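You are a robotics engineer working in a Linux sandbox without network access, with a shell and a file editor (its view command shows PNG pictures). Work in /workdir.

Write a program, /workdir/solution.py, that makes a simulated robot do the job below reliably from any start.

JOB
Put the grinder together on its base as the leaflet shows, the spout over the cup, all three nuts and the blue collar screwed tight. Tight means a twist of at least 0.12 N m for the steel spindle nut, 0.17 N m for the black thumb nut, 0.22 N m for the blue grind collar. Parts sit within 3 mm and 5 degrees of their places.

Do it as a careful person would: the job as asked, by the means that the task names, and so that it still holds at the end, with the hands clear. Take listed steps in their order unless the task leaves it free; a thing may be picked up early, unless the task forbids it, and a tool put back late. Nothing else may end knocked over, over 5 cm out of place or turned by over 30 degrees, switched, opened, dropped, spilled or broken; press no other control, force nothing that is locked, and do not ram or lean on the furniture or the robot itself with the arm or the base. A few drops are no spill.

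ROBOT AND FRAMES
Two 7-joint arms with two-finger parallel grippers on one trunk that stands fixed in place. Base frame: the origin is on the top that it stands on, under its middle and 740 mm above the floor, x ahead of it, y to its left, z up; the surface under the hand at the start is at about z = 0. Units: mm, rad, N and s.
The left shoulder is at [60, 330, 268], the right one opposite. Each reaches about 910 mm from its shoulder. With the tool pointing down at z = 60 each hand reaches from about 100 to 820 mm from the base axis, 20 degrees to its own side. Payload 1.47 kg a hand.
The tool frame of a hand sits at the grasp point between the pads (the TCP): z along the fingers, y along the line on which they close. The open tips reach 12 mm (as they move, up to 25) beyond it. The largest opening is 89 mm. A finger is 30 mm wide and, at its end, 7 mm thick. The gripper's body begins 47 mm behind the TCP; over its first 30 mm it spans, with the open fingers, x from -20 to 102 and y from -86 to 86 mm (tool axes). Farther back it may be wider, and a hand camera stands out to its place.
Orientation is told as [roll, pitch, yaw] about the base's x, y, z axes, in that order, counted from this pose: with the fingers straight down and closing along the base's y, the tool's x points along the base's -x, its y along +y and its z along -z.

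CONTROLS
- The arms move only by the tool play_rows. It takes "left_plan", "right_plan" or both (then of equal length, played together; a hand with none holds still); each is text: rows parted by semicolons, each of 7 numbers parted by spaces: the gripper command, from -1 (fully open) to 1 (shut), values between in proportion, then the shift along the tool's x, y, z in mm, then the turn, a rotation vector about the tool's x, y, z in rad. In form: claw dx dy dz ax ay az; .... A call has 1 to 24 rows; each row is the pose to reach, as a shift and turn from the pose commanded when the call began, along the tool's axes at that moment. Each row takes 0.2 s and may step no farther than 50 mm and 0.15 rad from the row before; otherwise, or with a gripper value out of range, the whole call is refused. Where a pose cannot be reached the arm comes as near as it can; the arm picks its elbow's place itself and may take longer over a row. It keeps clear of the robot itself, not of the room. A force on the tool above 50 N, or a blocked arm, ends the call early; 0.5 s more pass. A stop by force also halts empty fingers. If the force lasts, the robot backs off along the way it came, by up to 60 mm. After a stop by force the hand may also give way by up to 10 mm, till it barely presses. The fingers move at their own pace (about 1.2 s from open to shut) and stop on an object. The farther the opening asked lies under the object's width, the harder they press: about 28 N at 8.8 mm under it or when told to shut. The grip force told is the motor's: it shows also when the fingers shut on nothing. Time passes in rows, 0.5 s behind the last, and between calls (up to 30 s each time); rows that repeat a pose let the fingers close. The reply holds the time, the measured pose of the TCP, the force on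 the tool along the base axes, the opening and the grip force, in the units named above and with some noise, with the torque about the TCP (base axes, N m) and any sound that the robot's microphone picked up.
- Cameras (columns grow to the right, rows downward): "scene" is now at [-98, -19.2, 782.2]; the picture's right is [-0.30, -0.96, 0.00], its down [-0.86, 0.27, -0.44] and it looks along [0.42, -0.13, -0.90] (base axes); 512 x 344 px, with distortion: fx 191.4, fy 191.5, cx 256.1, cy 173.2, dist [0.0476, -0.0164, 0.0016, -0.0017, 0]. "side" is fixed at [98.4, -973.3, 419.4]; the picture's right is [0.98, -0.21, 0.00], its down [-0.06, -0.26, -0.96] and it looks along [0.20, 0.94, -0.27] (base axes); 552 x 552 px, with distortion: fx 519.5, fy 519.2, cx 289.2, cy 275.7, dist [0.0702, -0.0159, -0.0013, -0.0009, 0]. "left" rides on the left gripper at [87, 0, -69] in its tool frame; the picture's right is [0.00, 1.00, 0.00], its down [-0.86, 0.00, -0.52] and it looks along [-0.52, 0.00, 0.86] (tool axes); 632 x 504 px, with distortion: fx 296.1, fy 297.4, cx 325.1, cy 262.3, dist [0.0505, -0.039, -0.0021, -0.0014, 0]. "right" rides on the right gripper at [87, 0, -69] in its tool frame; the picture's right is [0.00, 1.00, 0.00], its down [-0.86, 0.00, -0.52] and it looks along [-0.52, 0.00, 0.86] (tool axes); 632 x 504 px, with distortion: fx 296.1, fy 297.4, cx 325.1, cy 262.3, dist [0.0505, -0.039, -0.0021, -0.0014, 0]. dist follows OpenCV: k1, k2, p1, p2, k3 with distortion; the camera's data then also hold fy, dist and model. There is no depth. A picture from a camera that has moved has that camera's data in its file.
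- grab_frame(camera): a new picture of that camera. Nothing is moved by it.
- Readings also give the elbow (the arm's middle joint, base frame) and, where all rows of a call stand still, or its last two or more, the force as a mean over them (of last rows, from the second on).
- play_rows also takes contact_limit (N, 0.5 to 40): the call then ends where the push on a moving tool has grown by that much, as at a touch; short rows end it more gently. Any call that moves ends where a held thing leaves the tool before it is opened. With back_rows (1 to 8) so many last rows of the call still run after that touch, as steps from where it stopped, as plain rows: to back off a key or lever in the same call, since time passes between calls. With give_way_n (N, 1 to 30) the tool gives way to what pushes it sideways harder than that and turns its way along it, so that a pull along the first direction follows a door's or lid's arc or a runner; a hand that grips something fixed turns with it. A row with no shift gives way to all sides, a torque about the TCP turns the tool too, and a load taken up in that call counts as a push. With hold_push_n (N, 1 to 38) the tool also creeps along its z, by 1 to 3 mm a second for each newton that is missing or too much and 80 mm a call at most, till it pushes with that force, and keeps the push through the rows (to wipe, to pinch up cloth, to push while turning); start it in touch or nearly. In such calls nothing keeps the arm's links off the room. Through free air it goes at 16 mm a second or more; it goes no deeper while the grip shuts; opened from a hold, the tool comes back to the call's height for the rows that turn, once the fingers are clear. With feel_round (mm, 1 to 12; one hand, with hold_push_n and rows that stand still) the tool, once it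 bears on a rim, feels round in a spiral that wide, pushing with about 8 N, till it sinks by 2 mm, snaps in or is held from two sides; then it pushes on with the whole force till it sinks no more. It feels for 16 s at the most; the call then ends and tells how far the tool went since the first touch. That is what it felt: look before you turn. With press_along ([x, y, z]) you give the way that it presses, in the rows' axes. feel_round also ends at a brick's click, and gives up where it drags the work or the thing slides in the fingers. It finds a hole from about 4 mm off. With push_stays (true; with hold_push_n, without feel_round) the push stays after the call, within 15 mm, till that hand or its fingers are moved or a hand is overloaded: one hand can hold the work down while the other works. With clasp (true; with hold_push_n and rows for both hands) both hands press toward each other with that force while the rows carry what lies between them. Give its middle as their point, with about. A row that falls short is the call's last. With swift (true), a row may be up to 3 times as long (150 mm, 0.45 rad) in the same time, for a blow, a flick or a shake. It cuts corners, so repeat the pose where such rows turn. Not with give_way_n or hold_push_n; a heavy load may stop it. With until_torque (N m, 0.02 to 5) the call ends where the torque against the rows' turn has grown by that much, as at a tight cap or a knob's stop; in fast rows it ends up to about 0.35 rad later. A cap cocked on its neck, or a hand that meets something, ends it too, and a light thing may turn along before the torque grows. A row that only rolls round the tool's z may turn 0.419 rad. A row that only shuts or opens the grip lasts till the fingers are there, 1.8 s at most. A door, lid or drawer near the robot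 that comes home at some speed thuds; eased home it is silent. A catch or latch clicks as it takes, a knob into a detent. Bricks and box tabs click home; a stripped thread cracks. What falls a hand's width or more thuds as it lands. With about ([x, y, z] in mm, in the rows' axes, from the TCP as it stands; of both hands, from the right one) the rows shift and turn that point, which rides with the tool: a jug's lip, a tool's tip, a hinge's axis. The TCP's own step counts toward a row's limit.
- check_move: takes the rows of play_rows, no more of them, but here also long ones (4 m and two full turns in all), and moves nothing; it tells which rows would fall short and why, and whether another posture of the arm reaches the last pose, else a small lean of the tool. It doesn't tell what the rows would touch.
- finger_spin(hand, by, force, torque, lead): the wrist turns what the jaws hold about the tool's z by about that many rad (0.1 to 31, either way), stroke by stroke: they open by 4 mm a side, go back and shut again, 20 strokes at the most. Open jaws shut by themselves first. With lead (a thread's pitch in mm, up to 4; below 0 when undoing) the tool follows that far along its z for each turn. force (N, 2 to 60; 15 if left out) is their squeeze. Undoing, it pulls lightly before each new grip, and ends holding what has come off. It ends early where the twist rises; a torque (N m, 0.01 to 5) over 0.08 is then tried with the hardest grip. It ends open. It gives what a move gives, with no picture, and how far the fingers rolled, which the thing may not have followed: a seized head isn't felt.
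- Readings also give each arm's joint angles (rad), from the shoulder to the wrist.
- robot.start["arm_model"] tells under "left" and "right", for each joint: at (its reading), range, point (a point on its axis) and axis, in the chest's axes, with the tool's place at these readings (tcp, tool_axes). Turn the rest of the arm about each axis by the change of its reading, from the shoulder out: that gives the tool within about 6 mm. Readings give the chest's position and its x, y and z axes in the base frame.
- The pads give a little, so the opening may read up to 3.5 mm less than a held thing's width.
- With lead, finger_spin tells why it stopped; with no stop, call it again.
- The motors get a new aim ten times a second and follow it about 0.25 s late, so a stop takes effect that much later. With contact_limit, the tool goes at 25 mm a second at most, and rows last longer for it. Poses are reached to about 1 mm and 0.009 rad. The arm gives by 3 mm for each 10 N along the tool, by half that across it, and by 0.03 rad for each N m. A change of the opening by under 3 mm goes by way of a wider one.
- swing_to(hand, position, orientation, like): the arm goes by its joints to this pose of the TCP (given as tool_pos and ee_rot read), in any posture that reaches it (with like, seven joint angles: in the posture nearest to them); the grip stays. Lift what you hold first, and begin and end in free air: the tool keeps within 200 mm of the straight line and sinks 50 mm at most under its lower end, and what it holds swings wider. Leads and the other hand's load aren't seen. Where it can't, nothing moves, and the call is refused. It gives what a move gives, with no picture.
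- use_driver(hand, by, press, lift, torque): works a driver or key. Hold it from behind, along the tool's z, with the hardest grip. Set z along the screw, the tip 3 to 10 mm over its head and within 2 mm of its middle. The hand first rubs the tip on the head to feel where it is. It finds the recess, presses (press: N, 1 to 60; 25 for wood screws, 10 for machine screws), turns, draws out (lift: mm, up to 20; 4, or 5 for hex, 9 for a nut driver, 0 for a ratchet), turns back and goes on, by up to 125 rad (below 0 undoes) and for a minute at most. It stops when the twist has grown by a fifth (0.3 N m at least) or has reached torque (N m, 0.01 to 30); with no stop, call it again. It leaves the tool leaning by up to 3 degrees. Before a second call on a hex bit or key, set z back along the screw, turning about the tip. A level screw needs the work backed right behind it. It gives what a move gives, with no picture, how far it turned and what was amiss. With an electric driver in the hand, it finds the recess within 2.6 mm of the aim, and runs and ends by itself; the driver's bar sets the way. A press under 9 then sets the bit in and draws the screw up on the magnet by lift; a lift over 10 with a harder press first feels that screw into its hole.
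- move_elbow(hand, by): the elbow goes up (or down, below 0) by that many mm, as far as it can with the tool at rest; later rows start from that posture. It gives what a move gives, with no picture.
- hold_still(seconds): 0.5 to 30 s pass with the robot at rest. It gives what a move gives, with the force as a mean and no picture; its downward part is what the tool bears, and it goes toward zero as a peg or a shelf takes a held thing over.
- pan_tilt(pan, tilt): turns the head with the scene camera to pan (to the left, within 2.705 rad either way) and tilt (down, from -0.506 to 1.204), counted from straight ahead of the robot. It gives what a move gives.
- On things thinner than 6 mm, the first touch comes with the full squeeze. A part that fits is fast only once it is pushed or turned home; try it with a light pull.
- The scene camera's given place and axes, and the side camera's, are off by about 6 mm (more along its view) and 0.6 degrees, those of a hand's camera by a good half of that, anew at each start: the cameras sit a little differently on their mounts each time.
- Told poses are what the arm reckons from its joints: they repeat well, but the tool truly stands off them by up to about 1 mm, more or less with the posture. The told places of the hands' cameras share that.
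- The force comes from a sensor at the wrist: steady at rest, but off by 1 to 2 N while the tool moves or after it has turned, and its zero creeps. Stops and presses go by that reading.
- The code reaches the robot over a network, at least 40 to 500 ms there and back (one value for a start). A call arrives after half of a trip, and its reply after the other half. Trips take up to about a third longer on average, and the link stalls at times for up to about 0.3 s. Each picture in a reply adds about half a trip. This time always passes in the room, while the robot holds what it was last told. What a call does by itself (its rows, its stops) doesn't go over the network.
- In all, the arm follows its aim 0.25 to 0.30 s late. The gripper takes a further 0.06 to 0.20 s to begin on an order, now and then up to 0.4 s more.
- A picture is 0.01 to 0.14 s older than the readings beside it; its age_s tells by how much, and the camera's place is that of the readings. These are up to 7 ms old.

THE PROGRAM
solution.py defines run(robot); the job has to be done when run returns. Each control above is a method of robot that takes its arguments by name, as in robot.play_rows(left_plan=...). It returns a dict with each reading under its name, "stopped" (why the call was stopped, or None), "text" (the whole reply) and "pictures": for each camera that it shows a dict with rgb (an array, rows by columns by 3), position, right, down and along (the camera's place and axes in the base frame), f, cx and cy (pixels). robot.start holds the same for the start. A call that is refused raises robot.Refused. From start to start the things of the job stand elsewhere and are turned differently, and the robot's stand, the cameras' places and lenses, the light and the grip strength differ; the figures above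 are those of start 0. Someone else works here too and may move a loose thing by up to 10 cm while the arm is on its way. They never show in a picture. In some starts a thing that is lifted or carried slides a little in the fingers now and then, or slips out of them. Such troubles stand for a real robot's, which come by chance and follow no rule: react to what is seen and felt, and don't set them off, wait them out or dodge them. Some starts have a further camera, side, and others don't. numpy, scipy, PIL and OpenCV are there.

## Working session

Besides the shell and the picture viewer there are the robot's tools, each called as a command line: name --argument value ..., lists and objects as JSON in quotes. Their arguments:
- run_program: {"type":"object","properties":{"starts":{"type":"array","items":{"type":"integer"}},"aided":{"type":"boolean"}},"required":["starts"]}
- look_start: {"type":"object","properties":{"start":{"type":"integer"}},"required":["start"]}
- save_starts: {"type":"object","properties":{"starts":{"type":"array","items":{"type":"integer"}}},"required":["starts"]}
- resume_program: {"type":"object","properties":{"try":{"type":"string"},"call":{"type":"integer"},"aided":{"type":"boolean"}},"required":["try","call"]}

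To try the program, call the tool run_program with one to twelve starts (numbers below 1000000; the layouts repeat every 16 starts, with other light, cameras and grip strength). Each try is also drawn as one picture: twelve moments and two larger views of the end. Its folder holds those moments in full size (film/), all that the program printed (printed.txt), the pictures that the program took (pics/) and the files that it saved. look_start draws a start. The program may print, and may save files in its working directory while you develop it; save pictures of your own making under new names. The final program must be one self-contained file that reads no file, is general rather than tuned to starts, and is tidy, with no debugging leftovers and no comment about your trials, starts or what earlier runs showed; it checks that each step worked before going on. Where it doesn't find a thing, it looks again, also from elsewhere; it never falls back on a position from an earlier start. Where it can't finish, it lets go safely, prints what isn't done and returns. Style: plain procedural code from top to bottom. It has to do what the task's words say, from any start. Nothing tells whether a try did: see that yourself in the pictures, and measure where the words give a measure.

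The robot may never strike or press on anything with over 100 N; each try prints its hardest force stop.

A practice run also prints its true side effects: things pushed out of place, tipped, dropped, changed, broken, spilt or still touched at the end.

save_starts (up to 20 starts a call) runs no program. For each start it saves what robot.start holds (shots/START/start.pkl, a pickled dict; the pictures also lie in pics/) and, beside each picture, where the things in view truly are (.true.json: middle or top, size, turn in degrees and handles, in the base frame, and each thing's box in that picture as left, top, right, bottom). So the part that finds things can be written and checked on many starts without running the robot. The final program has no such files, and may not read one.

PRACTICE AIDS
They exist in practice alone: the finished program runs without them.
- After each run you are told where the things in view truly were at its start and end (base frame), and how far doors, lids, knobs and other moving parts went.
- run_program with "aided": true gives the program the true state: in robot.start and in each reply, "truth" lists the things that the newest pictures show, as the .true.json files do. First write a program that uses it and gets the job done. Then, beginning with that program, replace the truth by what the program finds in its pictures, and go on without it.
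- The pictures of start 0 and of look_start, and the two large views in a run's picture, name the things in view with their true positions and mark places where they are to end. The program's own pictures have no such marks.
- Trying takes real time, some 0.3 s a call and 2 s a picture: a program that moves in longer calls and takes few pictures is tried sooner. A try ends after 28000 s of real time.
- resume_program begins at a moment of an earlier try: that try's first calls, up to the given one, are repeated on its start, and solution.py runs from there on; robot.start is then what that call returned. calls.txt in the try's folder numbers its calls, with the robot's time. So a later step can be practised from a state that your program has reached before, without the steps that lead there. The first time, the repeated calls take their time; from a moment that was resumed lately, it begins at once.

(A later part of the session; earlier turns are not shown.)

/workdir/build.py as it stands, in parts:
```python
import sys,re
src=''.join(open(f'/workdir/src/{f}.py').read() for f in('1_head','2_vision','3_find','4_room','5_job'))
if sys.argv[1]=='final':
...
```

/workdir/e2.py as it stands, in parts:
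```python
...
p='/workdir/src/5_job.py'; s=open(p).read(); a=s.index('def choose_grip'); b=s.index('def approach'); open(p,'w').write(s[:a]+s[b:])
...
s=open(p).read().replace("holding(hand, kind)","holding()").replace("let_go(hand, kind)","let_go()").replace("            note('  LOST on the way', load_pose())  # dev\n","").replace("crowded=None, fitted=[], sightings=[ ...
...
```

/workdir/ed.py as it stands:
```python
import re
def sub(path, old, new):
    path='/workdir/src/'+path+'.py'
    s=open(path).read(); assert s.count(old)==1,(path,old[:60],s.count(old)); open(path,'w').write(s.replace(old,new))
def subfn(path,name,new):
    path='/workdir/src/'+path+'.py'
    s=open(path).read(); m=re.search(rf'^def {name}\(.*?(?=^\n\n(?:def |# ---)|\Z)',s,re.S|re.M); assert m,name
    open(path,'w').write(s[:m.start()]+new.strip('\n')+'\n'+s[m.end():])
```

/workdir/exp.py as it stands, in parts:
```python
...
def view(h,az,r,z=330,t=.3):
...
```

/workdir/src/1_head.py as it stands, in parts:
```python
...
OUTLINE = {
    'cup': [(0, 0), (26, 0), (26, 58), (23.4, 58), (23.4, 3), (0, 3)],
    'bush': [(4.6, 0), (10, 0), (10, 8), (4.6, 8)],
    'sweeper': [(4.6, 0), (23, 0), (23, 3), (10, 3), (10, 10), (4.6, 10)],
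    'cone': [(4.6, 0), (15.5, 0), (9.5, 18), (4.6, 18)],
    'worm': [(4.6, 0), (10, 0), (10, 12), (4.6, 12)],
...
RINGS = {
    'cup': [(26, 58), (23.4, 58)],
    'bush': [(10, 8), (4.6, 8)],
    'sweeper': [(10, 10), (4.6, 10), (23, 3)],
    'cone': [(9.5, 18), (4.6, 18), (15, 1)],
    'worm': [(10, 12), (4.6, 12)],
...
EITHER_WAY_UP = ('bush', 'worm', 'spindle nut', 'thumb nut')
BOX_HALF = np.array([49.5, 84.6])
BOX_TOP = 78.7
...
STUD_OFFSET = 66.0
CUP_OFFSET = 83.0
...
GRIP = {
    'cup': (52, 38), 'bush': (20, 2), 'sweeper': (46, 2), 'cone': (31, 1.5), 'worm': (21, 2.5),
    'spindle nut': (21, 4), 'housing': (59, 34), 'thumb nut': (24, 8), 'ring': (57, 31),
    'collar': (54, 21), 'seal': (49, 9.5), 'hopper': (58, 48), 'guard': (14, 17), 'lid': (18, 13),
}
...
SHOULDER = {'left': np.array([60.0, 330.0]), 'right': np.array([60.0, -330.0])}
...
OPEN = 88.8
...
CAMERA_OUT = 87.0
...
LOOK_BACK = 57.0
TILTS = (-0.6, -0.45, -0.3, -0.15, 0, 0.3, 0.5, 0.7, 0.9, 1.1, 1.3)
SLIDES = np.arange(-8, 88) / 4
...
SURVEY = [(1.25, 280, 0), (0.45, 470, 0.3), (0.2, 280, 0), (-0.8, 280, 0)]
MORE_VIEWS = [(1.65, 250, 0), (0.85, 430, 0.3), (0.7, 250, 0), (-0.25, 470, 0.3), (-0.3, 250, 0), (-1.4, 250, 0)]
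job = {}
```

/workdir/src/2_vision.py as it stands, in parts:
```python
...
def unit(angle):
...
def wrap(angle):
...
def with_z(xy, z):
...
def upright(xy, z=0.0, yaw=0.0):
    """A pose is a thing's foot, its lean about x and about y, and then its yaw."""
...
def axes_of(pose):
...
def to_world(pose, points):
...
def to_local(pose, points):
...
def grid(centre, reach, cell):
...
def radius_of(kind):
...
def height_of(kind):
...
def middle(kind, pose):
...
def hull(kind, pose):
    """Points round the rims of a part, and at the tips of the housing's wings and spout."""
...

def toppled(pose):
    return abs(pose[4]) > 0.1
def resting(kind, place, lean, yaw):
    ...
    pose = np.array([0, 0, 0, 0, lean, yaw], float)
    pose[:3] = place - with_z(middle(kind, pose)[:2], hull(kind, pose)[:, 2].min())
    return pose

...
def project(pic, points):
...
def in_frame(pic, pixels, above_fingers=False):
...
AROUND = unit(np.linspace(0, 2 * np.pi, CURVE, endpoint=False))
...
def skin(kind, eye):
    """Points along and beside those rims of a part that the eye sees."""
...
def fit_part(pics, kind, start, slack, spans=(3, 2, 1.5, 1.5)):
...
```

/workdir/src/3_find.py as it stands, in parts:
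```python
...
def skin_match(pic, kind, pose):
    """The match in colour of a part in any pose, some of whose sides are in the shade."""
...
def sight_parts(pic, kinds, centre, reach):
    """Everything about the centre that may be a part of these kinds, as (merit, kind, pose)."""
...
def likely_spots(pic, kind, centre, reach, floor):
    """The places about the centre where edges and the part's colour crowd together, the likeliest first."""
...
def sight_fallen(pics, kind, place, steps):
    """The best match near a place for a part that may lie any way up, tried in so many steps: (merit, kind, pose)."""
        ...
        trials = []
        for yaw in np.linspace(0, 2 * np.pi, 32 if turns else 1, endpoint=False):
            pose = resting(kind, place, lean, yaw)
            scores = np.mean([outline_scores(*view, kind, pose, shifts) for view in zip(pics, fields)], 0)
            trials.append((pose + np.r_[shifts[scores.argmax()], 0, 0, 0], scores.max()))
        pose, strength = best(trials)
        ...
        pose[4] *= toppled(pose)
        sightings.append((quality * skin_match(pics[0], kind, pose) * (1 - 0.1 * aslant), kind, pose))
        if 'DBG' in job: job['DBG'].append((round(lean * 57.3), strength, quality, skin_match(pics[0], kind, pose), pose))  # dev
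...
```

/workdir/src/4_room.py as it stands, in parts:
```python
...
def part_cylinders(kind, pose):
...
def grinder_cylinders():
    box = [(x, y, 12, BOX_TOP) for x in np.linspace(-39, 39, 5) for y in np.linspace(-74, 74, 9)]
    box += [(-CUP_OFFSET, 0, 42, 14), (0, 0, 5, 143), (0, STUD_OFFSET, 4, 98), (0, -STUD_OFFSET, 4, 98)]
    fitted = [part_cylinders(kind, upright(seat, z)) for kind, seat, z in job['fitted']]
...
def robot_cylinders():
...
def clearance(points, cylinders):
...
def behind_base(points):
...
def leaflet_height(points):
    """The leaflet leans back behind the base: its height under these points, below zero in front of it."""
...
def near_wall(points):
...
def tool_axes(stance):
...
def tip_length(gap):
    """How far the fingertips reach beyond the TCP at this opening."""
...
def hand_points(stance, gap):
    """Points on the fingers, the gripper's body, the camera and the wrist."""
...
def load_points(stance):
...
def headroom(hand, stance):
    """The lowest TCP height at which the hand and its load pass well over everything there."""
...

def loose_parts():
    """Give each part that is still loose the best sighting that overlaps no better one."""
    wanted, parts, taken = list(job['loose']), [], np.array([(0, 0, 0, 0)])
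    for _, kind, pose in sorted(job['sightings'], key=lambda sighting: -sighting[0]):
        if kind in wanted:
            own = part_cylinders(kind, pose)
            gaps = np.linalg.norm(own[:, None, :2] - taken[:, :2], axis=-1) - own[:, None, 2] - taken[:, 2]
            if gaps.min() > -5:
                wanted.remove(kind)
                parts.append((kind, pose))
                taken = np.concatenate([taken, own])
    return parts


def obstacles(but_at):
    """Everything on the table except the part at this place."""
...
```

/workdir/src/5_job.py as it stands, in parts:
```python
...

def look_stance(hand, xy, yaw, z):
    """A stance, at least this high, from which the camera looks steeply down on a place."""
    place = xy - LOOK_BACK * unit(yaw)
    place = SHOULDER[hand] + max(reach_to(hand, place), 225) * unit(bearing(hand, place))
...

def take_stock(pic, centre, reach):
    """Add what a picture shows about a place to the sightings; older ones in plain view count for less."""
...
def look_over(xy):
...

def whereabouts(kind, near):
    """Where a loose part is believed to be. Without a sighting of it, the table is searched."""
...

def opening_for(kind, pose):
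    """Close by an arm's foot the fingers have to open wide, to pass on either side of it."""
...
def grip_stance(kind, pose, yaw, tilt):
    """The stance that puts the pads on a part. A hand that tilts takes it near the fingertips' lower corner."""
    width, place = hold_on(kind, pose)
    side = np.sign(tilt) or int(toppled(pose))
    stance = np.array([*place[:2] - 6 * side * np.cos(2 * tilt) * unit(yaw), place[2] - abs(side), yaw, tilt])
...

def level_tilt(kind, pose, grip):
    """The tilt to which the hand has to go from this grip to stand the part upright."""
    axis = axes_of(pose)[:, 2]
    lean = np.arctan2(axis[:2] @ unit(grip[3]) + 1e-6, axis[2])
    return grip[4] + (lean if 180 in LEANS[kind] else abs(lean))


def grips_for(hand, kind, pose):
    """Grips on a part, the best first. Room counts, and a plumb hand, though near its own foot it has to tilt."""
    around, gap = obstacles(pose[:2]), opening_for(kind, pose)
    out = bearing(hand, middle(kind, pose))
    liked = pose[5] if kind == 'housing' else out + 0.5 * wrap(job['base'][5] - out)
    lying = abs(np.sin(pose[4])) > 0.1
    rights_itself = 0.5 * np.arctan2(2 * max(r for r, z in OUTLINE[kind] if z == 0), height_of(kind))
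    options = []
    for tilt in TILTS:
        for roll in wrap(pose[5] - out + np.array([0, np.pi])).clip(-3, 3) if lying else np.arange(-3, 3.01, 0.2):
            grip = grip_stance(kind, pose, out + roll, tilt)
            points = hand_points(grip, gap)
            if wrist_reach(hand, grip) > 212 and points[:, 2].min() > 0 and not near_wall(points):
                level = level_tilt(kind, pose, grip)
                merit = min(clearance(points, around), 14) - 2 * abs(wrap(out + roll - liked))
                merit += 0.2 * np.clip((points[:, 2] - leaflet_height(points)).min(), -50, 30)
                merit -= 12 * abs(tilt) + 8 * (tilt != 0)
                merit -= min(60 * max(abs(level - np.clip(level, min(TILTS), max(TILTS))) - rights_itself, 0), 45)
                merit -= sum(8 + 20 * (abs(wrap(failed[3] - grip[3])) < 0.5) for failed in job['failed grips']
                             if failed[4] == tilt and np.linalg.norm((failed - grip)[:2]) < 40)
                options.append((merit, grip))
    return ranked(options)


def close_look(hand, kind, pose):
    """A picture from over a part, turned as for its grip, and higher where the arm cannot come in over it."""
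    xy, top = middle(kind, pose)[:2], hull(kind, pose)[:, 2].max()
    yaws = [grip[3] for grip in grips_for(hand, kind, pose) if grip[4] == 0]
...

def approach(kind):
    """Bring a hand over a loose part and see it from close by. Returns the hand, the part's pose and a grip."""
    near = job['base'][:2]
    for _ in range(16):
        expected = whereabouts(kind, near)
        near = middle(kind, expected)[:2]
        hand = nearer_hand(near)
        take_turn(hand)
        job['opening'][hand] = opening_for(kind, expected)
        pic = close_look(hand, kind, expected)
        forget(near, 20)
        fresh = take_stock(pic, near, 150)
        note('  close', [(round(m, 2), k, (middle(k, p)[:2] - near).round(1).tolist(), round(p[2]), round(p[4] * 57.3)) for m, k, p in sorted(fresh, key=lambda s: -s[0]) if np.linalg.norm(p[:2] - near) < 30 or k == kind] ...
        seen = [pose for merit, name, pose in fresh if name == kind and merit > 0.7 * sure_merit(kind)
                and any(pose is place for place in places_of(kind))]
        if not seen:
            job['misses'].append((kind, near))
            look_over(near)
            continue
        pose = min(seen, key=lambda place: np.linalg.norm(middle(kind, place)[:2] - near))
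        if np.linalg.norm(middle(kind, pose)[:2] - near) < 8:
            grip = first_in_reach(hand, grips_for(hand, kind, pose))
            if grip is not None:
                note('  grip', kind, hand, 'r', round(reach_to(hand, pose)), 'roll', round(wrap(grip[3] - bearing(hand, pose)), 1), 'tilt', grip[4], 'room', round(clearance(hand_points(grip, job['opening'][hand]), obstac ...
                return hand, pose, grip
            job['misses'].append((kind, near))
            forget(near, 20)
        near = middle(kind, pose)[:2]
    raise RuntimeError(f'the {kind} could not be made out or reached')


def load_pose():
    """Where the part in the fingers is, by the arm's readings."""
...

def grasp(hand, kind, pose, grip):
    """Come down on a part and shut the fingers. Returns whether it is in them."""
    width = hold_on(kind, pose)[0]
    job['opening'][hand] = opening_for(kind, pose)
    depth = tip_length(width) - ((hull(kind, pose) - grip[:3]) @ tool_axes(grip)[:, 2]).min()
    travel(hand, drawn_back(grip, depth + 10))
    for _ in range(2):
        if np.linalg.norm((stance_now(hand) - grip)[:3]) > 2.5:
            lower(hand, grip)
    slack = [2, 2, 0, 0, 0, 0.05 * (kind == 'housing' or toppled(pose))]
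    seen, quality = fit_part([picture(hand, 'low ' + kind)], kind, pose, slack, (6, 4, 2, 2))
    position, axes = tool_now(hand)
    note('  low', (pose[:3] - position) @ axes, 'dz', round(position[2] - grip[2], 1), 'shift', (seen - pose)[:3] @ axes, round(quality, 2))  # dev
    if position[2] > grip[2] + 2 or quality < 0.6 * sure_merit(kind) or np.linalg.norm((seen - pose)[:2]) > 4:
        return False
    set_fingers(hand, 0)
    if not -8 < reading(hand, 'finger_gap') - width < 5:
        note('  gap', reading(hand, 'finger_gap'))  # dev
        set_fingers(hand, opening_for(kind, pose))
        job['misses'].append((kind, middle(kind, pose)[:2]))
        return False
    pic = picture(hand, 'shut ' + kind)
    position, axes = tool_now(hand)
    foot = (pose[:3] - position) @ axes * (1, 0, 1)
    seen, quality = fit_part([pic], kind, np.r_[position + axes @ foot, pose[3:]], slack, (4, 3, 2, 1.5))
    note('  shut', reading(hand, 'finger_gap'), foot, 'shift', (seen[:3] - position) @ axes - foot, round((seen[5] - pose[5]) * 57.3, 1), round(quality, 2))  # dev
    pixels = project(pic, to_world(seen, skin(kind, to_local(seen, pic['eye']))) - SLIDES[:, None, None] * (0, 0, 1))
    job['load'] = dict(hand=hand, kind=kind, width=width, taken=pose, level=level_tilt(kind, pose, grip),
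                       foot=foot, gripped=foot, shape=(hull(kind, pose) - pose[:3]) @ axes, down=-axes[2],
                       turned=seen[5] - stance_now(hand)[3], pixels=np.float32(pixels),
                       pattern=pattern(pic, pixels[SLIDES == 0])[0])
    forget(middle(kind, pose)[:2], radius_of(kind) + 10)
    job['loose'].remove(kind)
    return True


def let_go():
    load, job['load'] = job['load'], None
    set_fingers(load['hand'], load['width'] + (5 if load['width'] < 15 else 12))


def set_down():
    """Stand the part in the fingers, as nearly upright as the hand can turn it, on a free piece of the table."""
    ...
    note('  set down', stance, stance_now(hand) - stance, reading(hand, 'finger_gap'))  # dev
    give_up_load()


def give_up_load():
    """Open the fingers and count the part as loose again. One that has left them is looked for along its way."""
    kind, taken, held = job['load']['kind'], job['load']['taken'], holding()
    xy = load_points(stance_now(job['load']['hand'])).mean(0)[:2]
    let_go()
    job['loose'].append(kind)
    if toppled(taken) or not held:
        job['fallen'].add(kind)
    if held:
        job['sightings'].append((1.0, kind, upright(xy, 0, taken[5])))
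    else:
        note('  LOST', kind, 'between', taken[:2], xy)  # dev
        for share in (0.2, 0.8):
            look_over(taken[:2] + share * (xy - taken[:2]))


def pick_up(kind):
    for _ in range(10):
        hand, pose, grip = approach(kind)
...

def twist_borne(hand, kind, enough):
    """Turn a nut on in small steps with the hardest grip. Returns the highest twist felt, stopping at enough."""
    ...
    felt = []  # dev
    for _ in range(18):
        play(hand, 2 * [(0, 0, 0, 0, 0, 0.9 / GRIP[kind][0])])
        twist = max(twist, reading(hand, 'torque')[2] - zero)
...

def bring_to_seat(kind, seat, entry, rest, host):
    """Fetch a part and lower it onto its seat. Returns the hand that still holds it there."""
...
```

```bash
cd /workdir && cat > e7.py <<'E'
from ed import *
sub('3_find',"sightings.append((quality * skin_match(pics[0], kind, pose) * (1 - 0.1 * aslant), kind, pose))",
 "merit = np.cbrt(strength * quality ** 2) * skin_match(pics[0], kind, pose)\n        sightings.append((merit * (1 - 0.1 * aslant), kind, pose))")
sub('3_find',"""            trials.append((pose + np.r_[shifts""","""            trials.append((pose + np.r_[shifts""")
sub('3_find',"np.linspace(0, 2 * np.pi, 32 if turns else 1, endpoint=False)","np.linspace(0, 2 * np.pi, 5 * steps if turns else 1, endpoint=False)")
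sub('2_vision','''def toppled(pose):''','''def lowest(kind, pose):
    return hull(kind, pose)[:, 2].min()


def toppled(pose):''')
sub('2_vision',"hull(kind, pose)[:, 2].min())\n    return pose","lowest(kind, pose))\n    return pose")
sub('4_room',"box += [(-CUP_OFFSET, 0, 42, 14), (0, 0, 5, 143), (0, STUD_OFFSET, 4, 98), (0, -STUD_OFFSET, 4, 98)]",
 "box += [(-CUP_OFFSET, 0, 42, 14), (0, 0, 24, 84.7), (0, 0, 5, 143), (0, STUD_OFFSET, 5, 98), (0, -STUD_OFFSET, 5, 98)]")
subfn('4_room','loose_parts','''
def loose_parts():
    """Give each part that is still loose the best sighting that overlaps no better one. A fallen part may lean on one."""
    wanted, parts, taken = list(job['loose']), [], np.array([(0, 0, 0, 0)])
    for _, kind, pose in sorted(job['sightings'], key=lambda sighting: -sighting[0]):
        if kind in wanted:
            own = part_cylinders(kind, pose)
            gaps = np.linalg.norm(own[:, None, :2] - taken[:, :2], axis=-1) - taken[:, 2]
            if (gaps - own[:, None, 2] * (kind not in job['fallen'])).min() > -5:
                wanted.remove(kind)
                parts.append((kind, pose))
                taken = np.concatenate([taken, own])
    return parts
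''')
subfn('4_room','obstacles','''
def obstacles(but_at=(np.inf, np.inf)):
    """Everything on the table except the part at this place."""
    parts = [part_cylinders(kind, pose) for kind, pose in loose_parts()
             if np.linalg.norm(middle(kind, pose)[:2] - but_at) > 15]
    return np.concatenate([grinder_cylinders(), robot_cylinders(), *parts])
''')
subfn('5_job','take_stock','''
def ruled_out(kind, xy):
    return behind_base(with_z(xy, 0)) > 320 or sum(
        name == kind and np.linalg.norm(place - xy) < 15 for name, place in job['misses']) > 1


def fallen_sightings(pic, kind, centre, reach):
    """What may be this part, fallen on the table or on the base, leaving aside the other parts that are plainly seen."""
    known = [part_cylinders(name, pose)[0] - (0, 0, 4, 0) for name, pose in loose_parts()
             if name != kind and merit_of(pose) > sure_merit(name)]
    known = np.array([*known, *grinder_cylinders() - (0, 0, 3, 7), *robot_cylinders()])
    on_table = likely_spots(pic, kind, centre, reach, 0)
    on_base = likely_spots(pic, kind, job['base'][:2], 100, BOX_TOP)
    on_base = on_base[(abs(to_local(job['base'], on_base)[:, :2]) < BOX_HALF).all(-1)]
    sightings = []
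    for spots in (on_table, on_base):
        spots = [spot for spot in spots if clearance(spot + (0, 0, 4), known) > 0 and not ruled_out(kind, spot[:2])]
        sightings += [sight_fallen([pic], kind, spot, 4) for spot in spots[:2]]
    return sightings


def take_stock(pic, centre, reach):
    """Add what a picture shows about a place to the sightings; older ones in plain view count for less."""
    fixed = np.concatenate([grinder_cylinders(), robot_cylinders()])

    def in_view(kind, pose):
        radius, z = RINGS[kind][0]
        rim = to_world(pose, with_z(radius * AROUND, z))
        ray = np.linspace(rim.mean(0), pic['eye'], 50)
        return (abs(pose[:2] - centre).max() < reach - radius and clearance(np.r_[ray, [pose[:3]]], fixed) > 0
                and in_frame(pic, project(pic, rim), True).all())

    job['sightings'] = [(merit * (0.8 if in_view(kind, pose) else 1), kind, pose)
                        for merit, kind, pose in job['sightings']]
    fresh = [sighting for sighting in sight_parts(pic, dict.fromkeys(job['loose']), centre, reach) if in_view(*sighting[1:])]
    for kind in job['fallen'].intersection(job['loose']):
        fresh += fallen_sightings(pic, kind, centre, reach)
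    fresh = [(merit * (0.7 if behind_base(pose[:3]) > 200 else 1), kind, pose) for merit, kind, pose in fresh
             if merit > 0.6 * sure_merit(kind) and not ruled_out(kind, middle(kind, pose)[:2])]
    job['sightings'] += fresh
    return fresh


def merit_of(pose):
    return next(merit for merit, _, sighted in job['sightings'] if sighted is pose)
''')
subfn('5_job','whereabouts','''
def search(kind, near):
    """Look for a part from one view after another, the nearest to a place first, till it is plainly seen."""
    for hand in sorted(SHOULDER, key=lambda hand: reach_to(hand, near)):
        for stance in sorted(views(hand, SURVEY + MORE_VIEWS), key=lambda view: np.linalg.norm(view[:2] - near)):
            if any(merit_of(pose) > sure_merit(kind) for pose in places_of(kind)):
                return
            take_turn(hand)
            look_round(hand, stance)


def whereabouts(kind, near):
    """Where a loose part is believed to be. One that is not seen standing anywhere may have fallen."""
    for _ in range(2):
        if kind in job['fallen'] or not places_of(kind):
            search(kind, near)
        if places_of(kind):
            return min(places_of(kind), key=lambda pose: np.linalg.norm(pose[:2] - near)
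                       + 1000 * (merit_of(pose) < 0.7 * sure_merit(kind)))
        job['fallen'].add(kind)
    raise RuntimeError(f'the {kind} was not found')
''')
subfn('5_job','hold_on','''
def hold_on(kind, pose, yaw):
    """The width of a part where a hand with this bearing takes it, and the place for the fingers' lowest point."""
    if not toppled(pose):
        return GRIP[kind][0], pose[:3] + (0, 0, GRIP[kind][1])
    across = unit(yaw + np.pi / 2)
    sides = hull(kind, pose)[:, :2] @ across
    band = to_world(pose, (0, 0, np.mean([z for r, z in OUTLINE[kind] if r == radius_of(kind)])))
    band[:2] += across * ((sides.min() + sides.max()) / 2 - band[:2] @ across)
    width = 2 * radius_of(kind) if kind == 'housing' else np.ptp(sides)
    return width, with_z(band[:2], max(band[2] - 9, lowest(kind, pose) + 2))
''')
subfn('5_job','opening_for','''
def opening_for(kind, pose, yaw=0.0):
    """Close by an arm's foot the fingers have to open wide, to pass on either side of it."""
    return OPEN if reach_to(nearer_hand(pose), pose) < 112 else min(hold_on(kind, pose, yaw)[0] + 16, OPEN)
''')
sub('5_job',"    width, place = hold_on(kind, pose)\n","    width, place = hold_on(kind, pose, yaw)\n")
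subfn('5_job','level_tilt','''
def level_tilt(kind, pose, grip):
    """The tilt to which the hand has to go from this grip to stand the part upright. Held by its ends, it cannot."""
    axis = axes_of(pose)[:, 2]
    if abs(axis[:2] @ unit(grip[3] + np.pi / 2)) > 0.1:
        return None
    lean = np.arctan2(axis[:2] @ unit(grip[3]) + 1e-6, axis[2])
    return grip[4] + (lean % np.pi if kind in EITHER_WAY_UP and lean < -1 else lean)
''')
subfn('5_job','grips_for','''
def grips_for(hand, kind, pose):
    """Grips on a part, the best first. Room counts, and a plumb hand, though near its own foot it has to tilt."""
    xy = middle(kind, pose)[:2]
    around, out = obstacles(xy), bearing(hand, xy)
    around = around[around[:, 3] > lowest(kind, pose) + 2]
    liked = pose[5] if kind == 'housing' else out + 0.5 * wrap(job['base'][5] - out)
    rolls = np.arange(-3, 3.01, 0.2)
    if abs(np.sin(pose[4])) > 0.1:
        rolls = wrap(pose[5] - out + np.pi / 2 * np.arange(0, 4, 1 + (kind == 'housing'))).clip(-3.04, 3.04)
    rights_itself = 0.5 * np.arctan2(2 * max(r for r, z in OUTLINE[kind] if z == 0), height_of(kind))
    options = []
    for tilt in TILTS:
        for roll in rolls:
            grip = grip_stance(kind, pose, out + roll, tilt)
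            points = hand_points(grip, opening_for(kind, pose, grip[3]))
            if wrist_reach(hand, grip) > 212 and points[:, 2].min() > max(lowest(kind, pose) - 1, 0) and not near_wall(points):
                level, room = level_tilt(kind, pose, grip), clearance(points, around)
                merit = min(room, 14) + 8 * min(room, 0) - 2 * abs(wrap(out + roll - liked))
                merit += 0.2 * np.clip((points[:, 2] - leaflet_height(points)).min(), -50, 30)
                merit -= 12 * abs(tilt) + 8 * (tilt != 0)
                merit -= 45 if level is None else 40 * max(abs(level - within_tilts(level)) - rights_itself, 0)
                merit -= sum(8 + 20 * (abs(wrap(failed[3] - grip[3])) < 0.5) for failed in job['failed grips']
                             if failed[4] == tilt and np.linalg.norm((failed - grip)[:2]) < 40)
                options.append((merit, grip))
    return ranked(options)
''')
sub('5_job','def level_tilt(','''def within_tilts(tilt):
    return np.clip(tilt, min(TILTS), max(TILTS))


def level_tilt(''')
sub('5_job',"def look_stance(hand, xy, yaw, z):","def look_stance(hand, xy, yaw, z, back=LOOK_BACK):")
sub('5_job',"place = xy - LOOK_BACK * unit(yaw)","place = xy - back * unit(yaw)")
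subfn('5_job','close_look','''
def close_look(hand, kind, pose, yaws, back):
    """A picture from over a part, at the first of the bearings that has room, and higher where the arm cannot come in."""
    xy, top = middle(kind, pose)[:2], hull(kind, pose)[:, 2].max()
    for yaw in [*yaws, *bearing(hand, xy) + np.array([0, 0.7, -0.7, 1.4, -1.4])]:
        stance = look_stance(hand, xy, yaw, top + 85, back)
        points = hand_points(stance, OPEN)
        if clearance(points, robot_cylinders()) > 10 and not near_wall(points):
            break
    aside = np.linalg.norm(stance[:2] + CAMERA_OUT * unit(stance[3]) - xy) + radius_of(kind)
    stance[2] = max(stance[2], top + 1.5 * aside - 60)
    travel(hand, stance)
    if tidy_elbow(hand):
        travel(hand, stance)
    return picture(hand, 'close ' + kind)


def examine(hand, kind, pose, pic):
    """How a fallen part lies, from a picture of it and two more from the sides, or None if it is not that part."""
    place = middle(kind, pose)
    pics = [pic] + [close_look(hand, kind, pose, bearing(hand, place) + side * np.array([1.6, 1.0]), 0) for side in (-1, 1)]
    merit, _, pose = sight_fallen(pics, kind, with_z(place[:2], BOX_TOP * (place[2] > BOX_TOP)), 8)
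    note('  examined', round(merit, 2), middle(kind, pose), 'lean', round(pose[4] * 57.3), 'lowest', round(lowest(kind, pose), 1))  # dev
    if 'truth' in job: note('    truth', [(t['centre'], t['tilt']) for t in job['truth'] if t['name'].startswith(NAME[kind])])  # dev
    forget(place[:2], 20)
    if merit < 0.7 * sure_merit(kind):
        return None
    pose[2] -= lowest(kind, pose) * (lowest(kind, pose) < 2)
    job['sightings'].append((max(merit, sure_merit(kind) + 0.1), kind, pose))
    return pose
''')
subfn('5_job','approach','''
def approach(kind):
    """Bring a hand over a loose part and see it from close by. Returns the hand, the part's pose and a grip."""
    near = job['base'][:2]
    for _ in range(16):
        expected = whereabouts(kind, near)
        near = middle(kind, expected)[:2]
        hand = nearer_hand(near)
        take_turn(hand)
        job['opening'][hand] = OPEN if kind in job['fallen'] else opening_for(kind, expected)
        yaws = [grip[3] for grip in grips_for(hand, kind, expected) if grip[4] == 0]
        pic = close_look(hand, kind, expected, yaws, LOOK_BACK)
        forget(near, 20)
        fresh = take_stock(pic, near, 150)
        note('  close', [(round(m, 2), k, (middle(k, p)[:2] - near).round(1).tolist(), round(p[2]), round(p[4] * 57.3)) for m, k, p in sorted(fresh, key=lambda s: -s[0]) if np.linalg.norm(p[:2] - near) < 30 or k == kind][:4])  # dev
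        seen = [pose for merit, name, pose in fresh if name == kind and merit > 0.7 * sure_merit(kind)
                and any(pose is place for place in places_of(kind))]
        pose = min(seen, key=lambda place: np.linalg.norm(middle(kind, place)[:2] - near), default=None)
        if pose is not None and np.linalg.norm(middle(kind, pose)[:2] - near) > (30 if kind in job['fallen'] else 8):
            near = middle(kind, pose)[:2]
            continue
        if pose is not None and kind in job['fallen']:
            pose = examine(hand, kind, pose, pic)
        grip = None if pose is None else first_in_reach(hand, grips_for(hand, kind, pose))
        if grip is not None:
            note('  grip', kind, hand, 'r', round(reach_to(hand, pose)), 'roll', round(wrap(grip[3] - bearing(hand, pose)), 1), 'tilt', grip[4], 'room', round(clearance(hand_points(grip, opening_for(kind, pose, grip[3])), obstacles(middle(kind, pose)[:2]))))  # dev
            return hand, pose, grip
        job['misses'].append((kind, near))
        forget(near, 20)
        look_over(near)
    raise RuntimeError(f'the {kind} could not be made out or reached')
''')
subfn('5_job','grasp','''
def grasp(hand, kind, pose, grip):
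    """Come down on a part and shut the fingers. Returns whether it is in them."""
    width = hold_on(kind, pose, grip[3])[0]
    job['opening'][hand] = opening = opening_for(kind, pose, grip[3])
    depth = tip_length(width) - ((hull(kind, pose) - grip[:3]) @ tool_axes(grip)[:, 2]).min()
    travel(hand, drawn_back(grip, depth + 10))
    for _ in range(2):
        if np.linalg.norm((stance_now(hand) - grip)[:3]) > 2.5:
            lower(hand, grip)
    slack = [2, 2, 0, 0, 0, 0.05 * (kind == 'housing' or toppled(pose))]
    seen, quality = fit_part([picture(hand, 'low ' + kind)], kind, pose, slack, (6, 4, 2, 2))
    position, axes = tool_now(hand)
    note('  low', (pose[:3] - position) @ axes, 'dz', round(position[2] - grip[2], 1), 'shift', (seen - pose)[:3] @ axes, round(quality, 2))  # dev
    there = quality > 0.6 * sure_merit(kind) and np.linalg.norm((seen - pose)[:2]) < 4
    if position[2] > grip[2] + 2 + 3 * toppled(pose) or not (there or toppled(pose)):
        return False
    set_fingers(hand, 0)
    gap = reading(hand, 'finger_gap')
    if toppled(pose) and gap > 3:
        width = gap + 2
    if not -8 < gap - width < 5:
        note('  gap', gap)  # dev
        set_fingers(hand, opening)
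        job['misses'].append((kind, middle(kind, pose)[:2]))
        return False
    pic = picture(hand, 'shut ' + kind)
    position, axes = tool_now(hand)
    foot = (pose[:3] - position) @ axes * (1, toppled(pose), 1)
    seen, quality = fit_part([pic], kind, np.r_[position + axes @ foot, pose[3:]], slack, (4, 3, 2, 1.5))
    note('  shut', reading(hand, 'finger_gap'), foot, 'shift', (seen[:3] - position) @ axes - foot, round((seen[5] - pose[5]) * 57.3, 1), round(quality, 2))  # dev
    pixels = project(pic, to_world(seen, skin(kind, to_local(seen, pic['eye']))) - SLIDES[:, None, None] * (0, 0, 1))
    job['load'] = dict(hand=hand, kind=kind, width=width, taken=pose, level=level_tilt(kind, pose, grip),
                       foot=foot, gripped=foot, shape=(hull(kind, pose) - pose[:3]) @ axes, down=-axes[2],
                       turned=seen[5] - stance_now(hand)[3], pixels=np.float32(pixels),
                       pattern=pattern(pic, pixels[SLIDES == 0])[0])
    forget(middle(kind, pose)[:2], radius_of(kind) + 10)
    job['loose'].remove(kind)
    return True
''')
subfn('5_job','set_down','''
def free_places(hand, tilt):
    """Stances at this tilt that stand the part in the fingers on a free piece of the table, the best first."""
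    now, around, options = stance_now(hand), obstacles(), []
    for spot in to_world(job['base'], with_z(grid((-50, 0), 400, 30), 0)).reshape(-1, 3):
        if -230 < behind_base(spot) < 130 and spot[0] > 100 and reach_to(hand, spot) < 520:
            for roll in (0, -1.2, 1.2, -2, 2, -2.9, 2.9) if tilt else (0,):
                stance = load_stance(spot[:2], 0, bearing(hand, spot) + roll, tilt)
                if reach_to(nearer_hand(spot), spot) > 260 and 230 < wrist_reach(hand, stance) < 600:
                    points = np.concatenate([hand_points(stance, job['load']['width'] + 12), load_points(stance)])
                    lift = np.array([0, 0, -points[:, 2].min()])
                    room = min(clearance(points + lift, around), clearance(load_points(stance), around) - 15,
                               (points[:, 2] + lift[2] - leaflet_height(points)).min())
                    effort = 0.03 * np.linalg.norm(spot[:2] - now[:2]) + 2 * abs(roll - wrap(now[3] - bearing(hand, now)))
                    options.append((min(room, 18) - effort, at_height(stance, stance[2] + lift[2])))
    return ranked(options)


def set_down():
    """Stand the part in the fingers on the table, as nearly upright as the hand can turn it."""
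    hand = job['load']['hand']
    stances = free_places(hand, within_tilts(job['load']['level'] or 0))
    for _ in range(3):
        stance = first_in_reach(hand, stances)
        if stance is None or not holding():
            break
        travel(hand, at_height(stance, headroom(hand, stance)))
        for _ in range(2):
            if holding() and stance_now(hand)[2] > stance[2] + 2:
                lower(hand, at_height(stance, stance[2] - 1))
        note('  set down', stance, stance_now(hand) - stance, reading(hand, 'finger_gap'))  # dev
        if stance_now(hand)[2] < stance[2] + 6 + (job['load']['foot'] != job['load']['gripped']).any() * 20:
            break
        stances = [other for other in stances if np.linalg.norm((other - stance)[:2]) > 70]
    give_up_load()
''')
subfn('5_job','give_up_load','''
def give_up_load():
    """Open the fingers and count the part as loose again. One that has left them is looked for along its way."""
    kind, taken, held = job['load']['kind'], job['load']['taken'], holding()
    xy = load_points(stance_now(job['load']['hand'])).mean(0)[:2]
    let_go()
    job['loose'].append(kind)
    if toppled(taken) or not held:
        job['fallen'].add(kind)
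    if held:
        job['sightings'].append((1.0, kind, upright(xy, 0, taken[5])))
    else:
        note('  LOST', kind, 'between', taken[:2], xy)  # dev
        job['sightings'] = [(merit, name, pose) for merit, name, pose in job['sightings']
                            if name != kind or (kind == 'thumb nut' and merit > sure_merit(kind))]
        for share in (0.2, 0.8):
            look_over(taken[:2] + share * (xy - taken[:2]))
''')
E
python3 e7.py && python3 build.py 15 && python3 mock.py 0 6 14 2; rm -f replies.txt notes.txt
```

```text
1583 lines
the spindle nut bears a twist of 0.30 N m
the thumb nut bears a twist of 0.30 N m
the thumb nut bears a twist of 0.30 N m
the collar bears a twist of 0.30 N m
the grinder is put together
6 clock 470 pics 123 cpu 13.6 base [(0.65, array([-5.,  1.,  0.]))] stock [15]
     [('bush', 158, 0.0, -0.3, 26), ('sweeper', 166, -0.4, -0.3, 19), ('worm', 104, -0.2, -0.45, 25), ('ring', 131, 0.2, -0.45, 45), ('seal', 205, 0.6, -0.15, 40)]
the spindle nut bears a twist of 0.30 N m
the thumb nut bears a twist of 0.30 N m
the thumb nut bears a twist of 0.30 N m
the collar bears a twist of 0.30 N m
the grinder is put together
14 clock 478 pics 127 cpu 11.8 base [(0.63, array([-17.,  -4.,  -1.]))] stock [14]
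     [('bush', 73, 0.0, -0.6, 14), ('worm', 103, -0.4, -0.45, 14), ('spindle nut', 186, -0.6, -0.15, 46)]
the spindle nut bears a twist of 0.30 N m
the thumb nut bears a twist of 0.30 N m
the thumb nut bears a twist of 0.30 N m
the collar bears a twist of 0.30 N m
the grinder is put together
2 clock 445 pics 123 cpu 12.7 base [(0.55, array([-2.,  6.,  0.]))] stock [14]
     [('bush', 198, -0.4, -0.15, 14), ('sweeper', 199, 0.6, -0.15, 22), ('lid', 151, 0.2, -0.3, 61)]
```

```bash
cd /workdir && cat > e8.py <<'E'
from ed import *
sub('5_job',"if stance_now(hand)[2] < stance[2] + 6 + (job['load']['foot'] != job['load']['gripped']).any() * 20:","if stance_now(hand)[2] < stance[2] + 15:")
subfn('5_job','let_go','''
def release():
    width = job['load']['width']
    set_fingers(job['load']['hand'], min(width + (5 if width < 15 else 12), OPEN))


def let_go():
    release()
    job['load'] = None
''')
sub('5_job','def twist_borne(','''def regain(hand, xy, rest):
    """Feel for a part that has left the fingers right over its seat. Returns whether it is held again there."""
    if np.linalg.norm(load_pose()[:2] - xy) > 6:
        return False
    job['load']['foot'] = job['load']['gripped']
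    release()
    stance = load_stance(xy, rest, stance_now(hand)[3])
    follow(hand, [at_height(stance, stance_now(hand)[2])])
    lower(hand, stance)
    set_fingers(hand, 0)
    note('  regain', load_pose()[:3] - (*xy, rest), reading(hand, 'finger_gap'))  # dev
    return load_pose()[2] < rest + 2 and holding()


def twist_borne(''')
sub('5_job',"""    for _ in range(18):
        play(hand, 2 * [(0, 0, 0, 0, 0, 0.9 / GRIP[kind][0])])""","""    for _ in range(24):
        play(hand, 2 * [(0, 0, 0, 0, 0, 0.004 + 18 / GRIP[kind][0] ** 2)])""")
subfn('5_job','bring_to_seat','''
def aim_at(pic, seat, host):
    """The place of a seat. One inside a fitted part lies where the picture shows that part."""
    if not host:
        return seat_xy(seat)
    offset, quality = fitted_offset(pic, *next(part for part in job['fitted'] if part[0] == host))
    note('  host', offset, round(quality, 2))  # dev
    return seat_xy(seat) + 0.8 * offset * (quality > 0.6 * sure_merit(host))


def bring_to_seat(kind, seat, entry, rest, host):
    """Fetch a part and lower it onto its seat. Returns the hand that still holds it there."""
    for _ in range(8):
        hand = job['load']['hand'] if job['load'] else pick_up(kind)
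        pic = look_at_base(hand, kind, (0, 0), 'over ')
        if pic is None:
            seated = False
        elif follow_slide(pic):
            yaw = job['base'][5] - job['load']['turned'] if kind == 'housing' else work_yaw(kind)
            seated = insert(hand, aim_at(pic, seat, host), yaw, entry, rest)
        else:
            note('  SLID')  # dev
            set_down()
            continue
        if seated or not holding() and regain(hand, seat_xy(seat), rest):
            return hand
        if not holding():
            give_up_load()
    raise RuntimeError(f'the {kind} does not go onto its seat')
''')
E
python3 e8.py && python3 build.py 15 && python3 mock.py 0 1 | tail -2; rm -f replies.txt notes.txt
```

```text
1609 lines
1 clock 431 pics 117 cpu 11.9 base [(0.67, array([-8., -5.,  0.]))] stock [15]
     [('sweeper', 155, 0.2, -0.3, 14), ('worm', 139, 0.0, -0.3, 36), ('spindle nut', 118, -0.8, -0.45, 18)]
```

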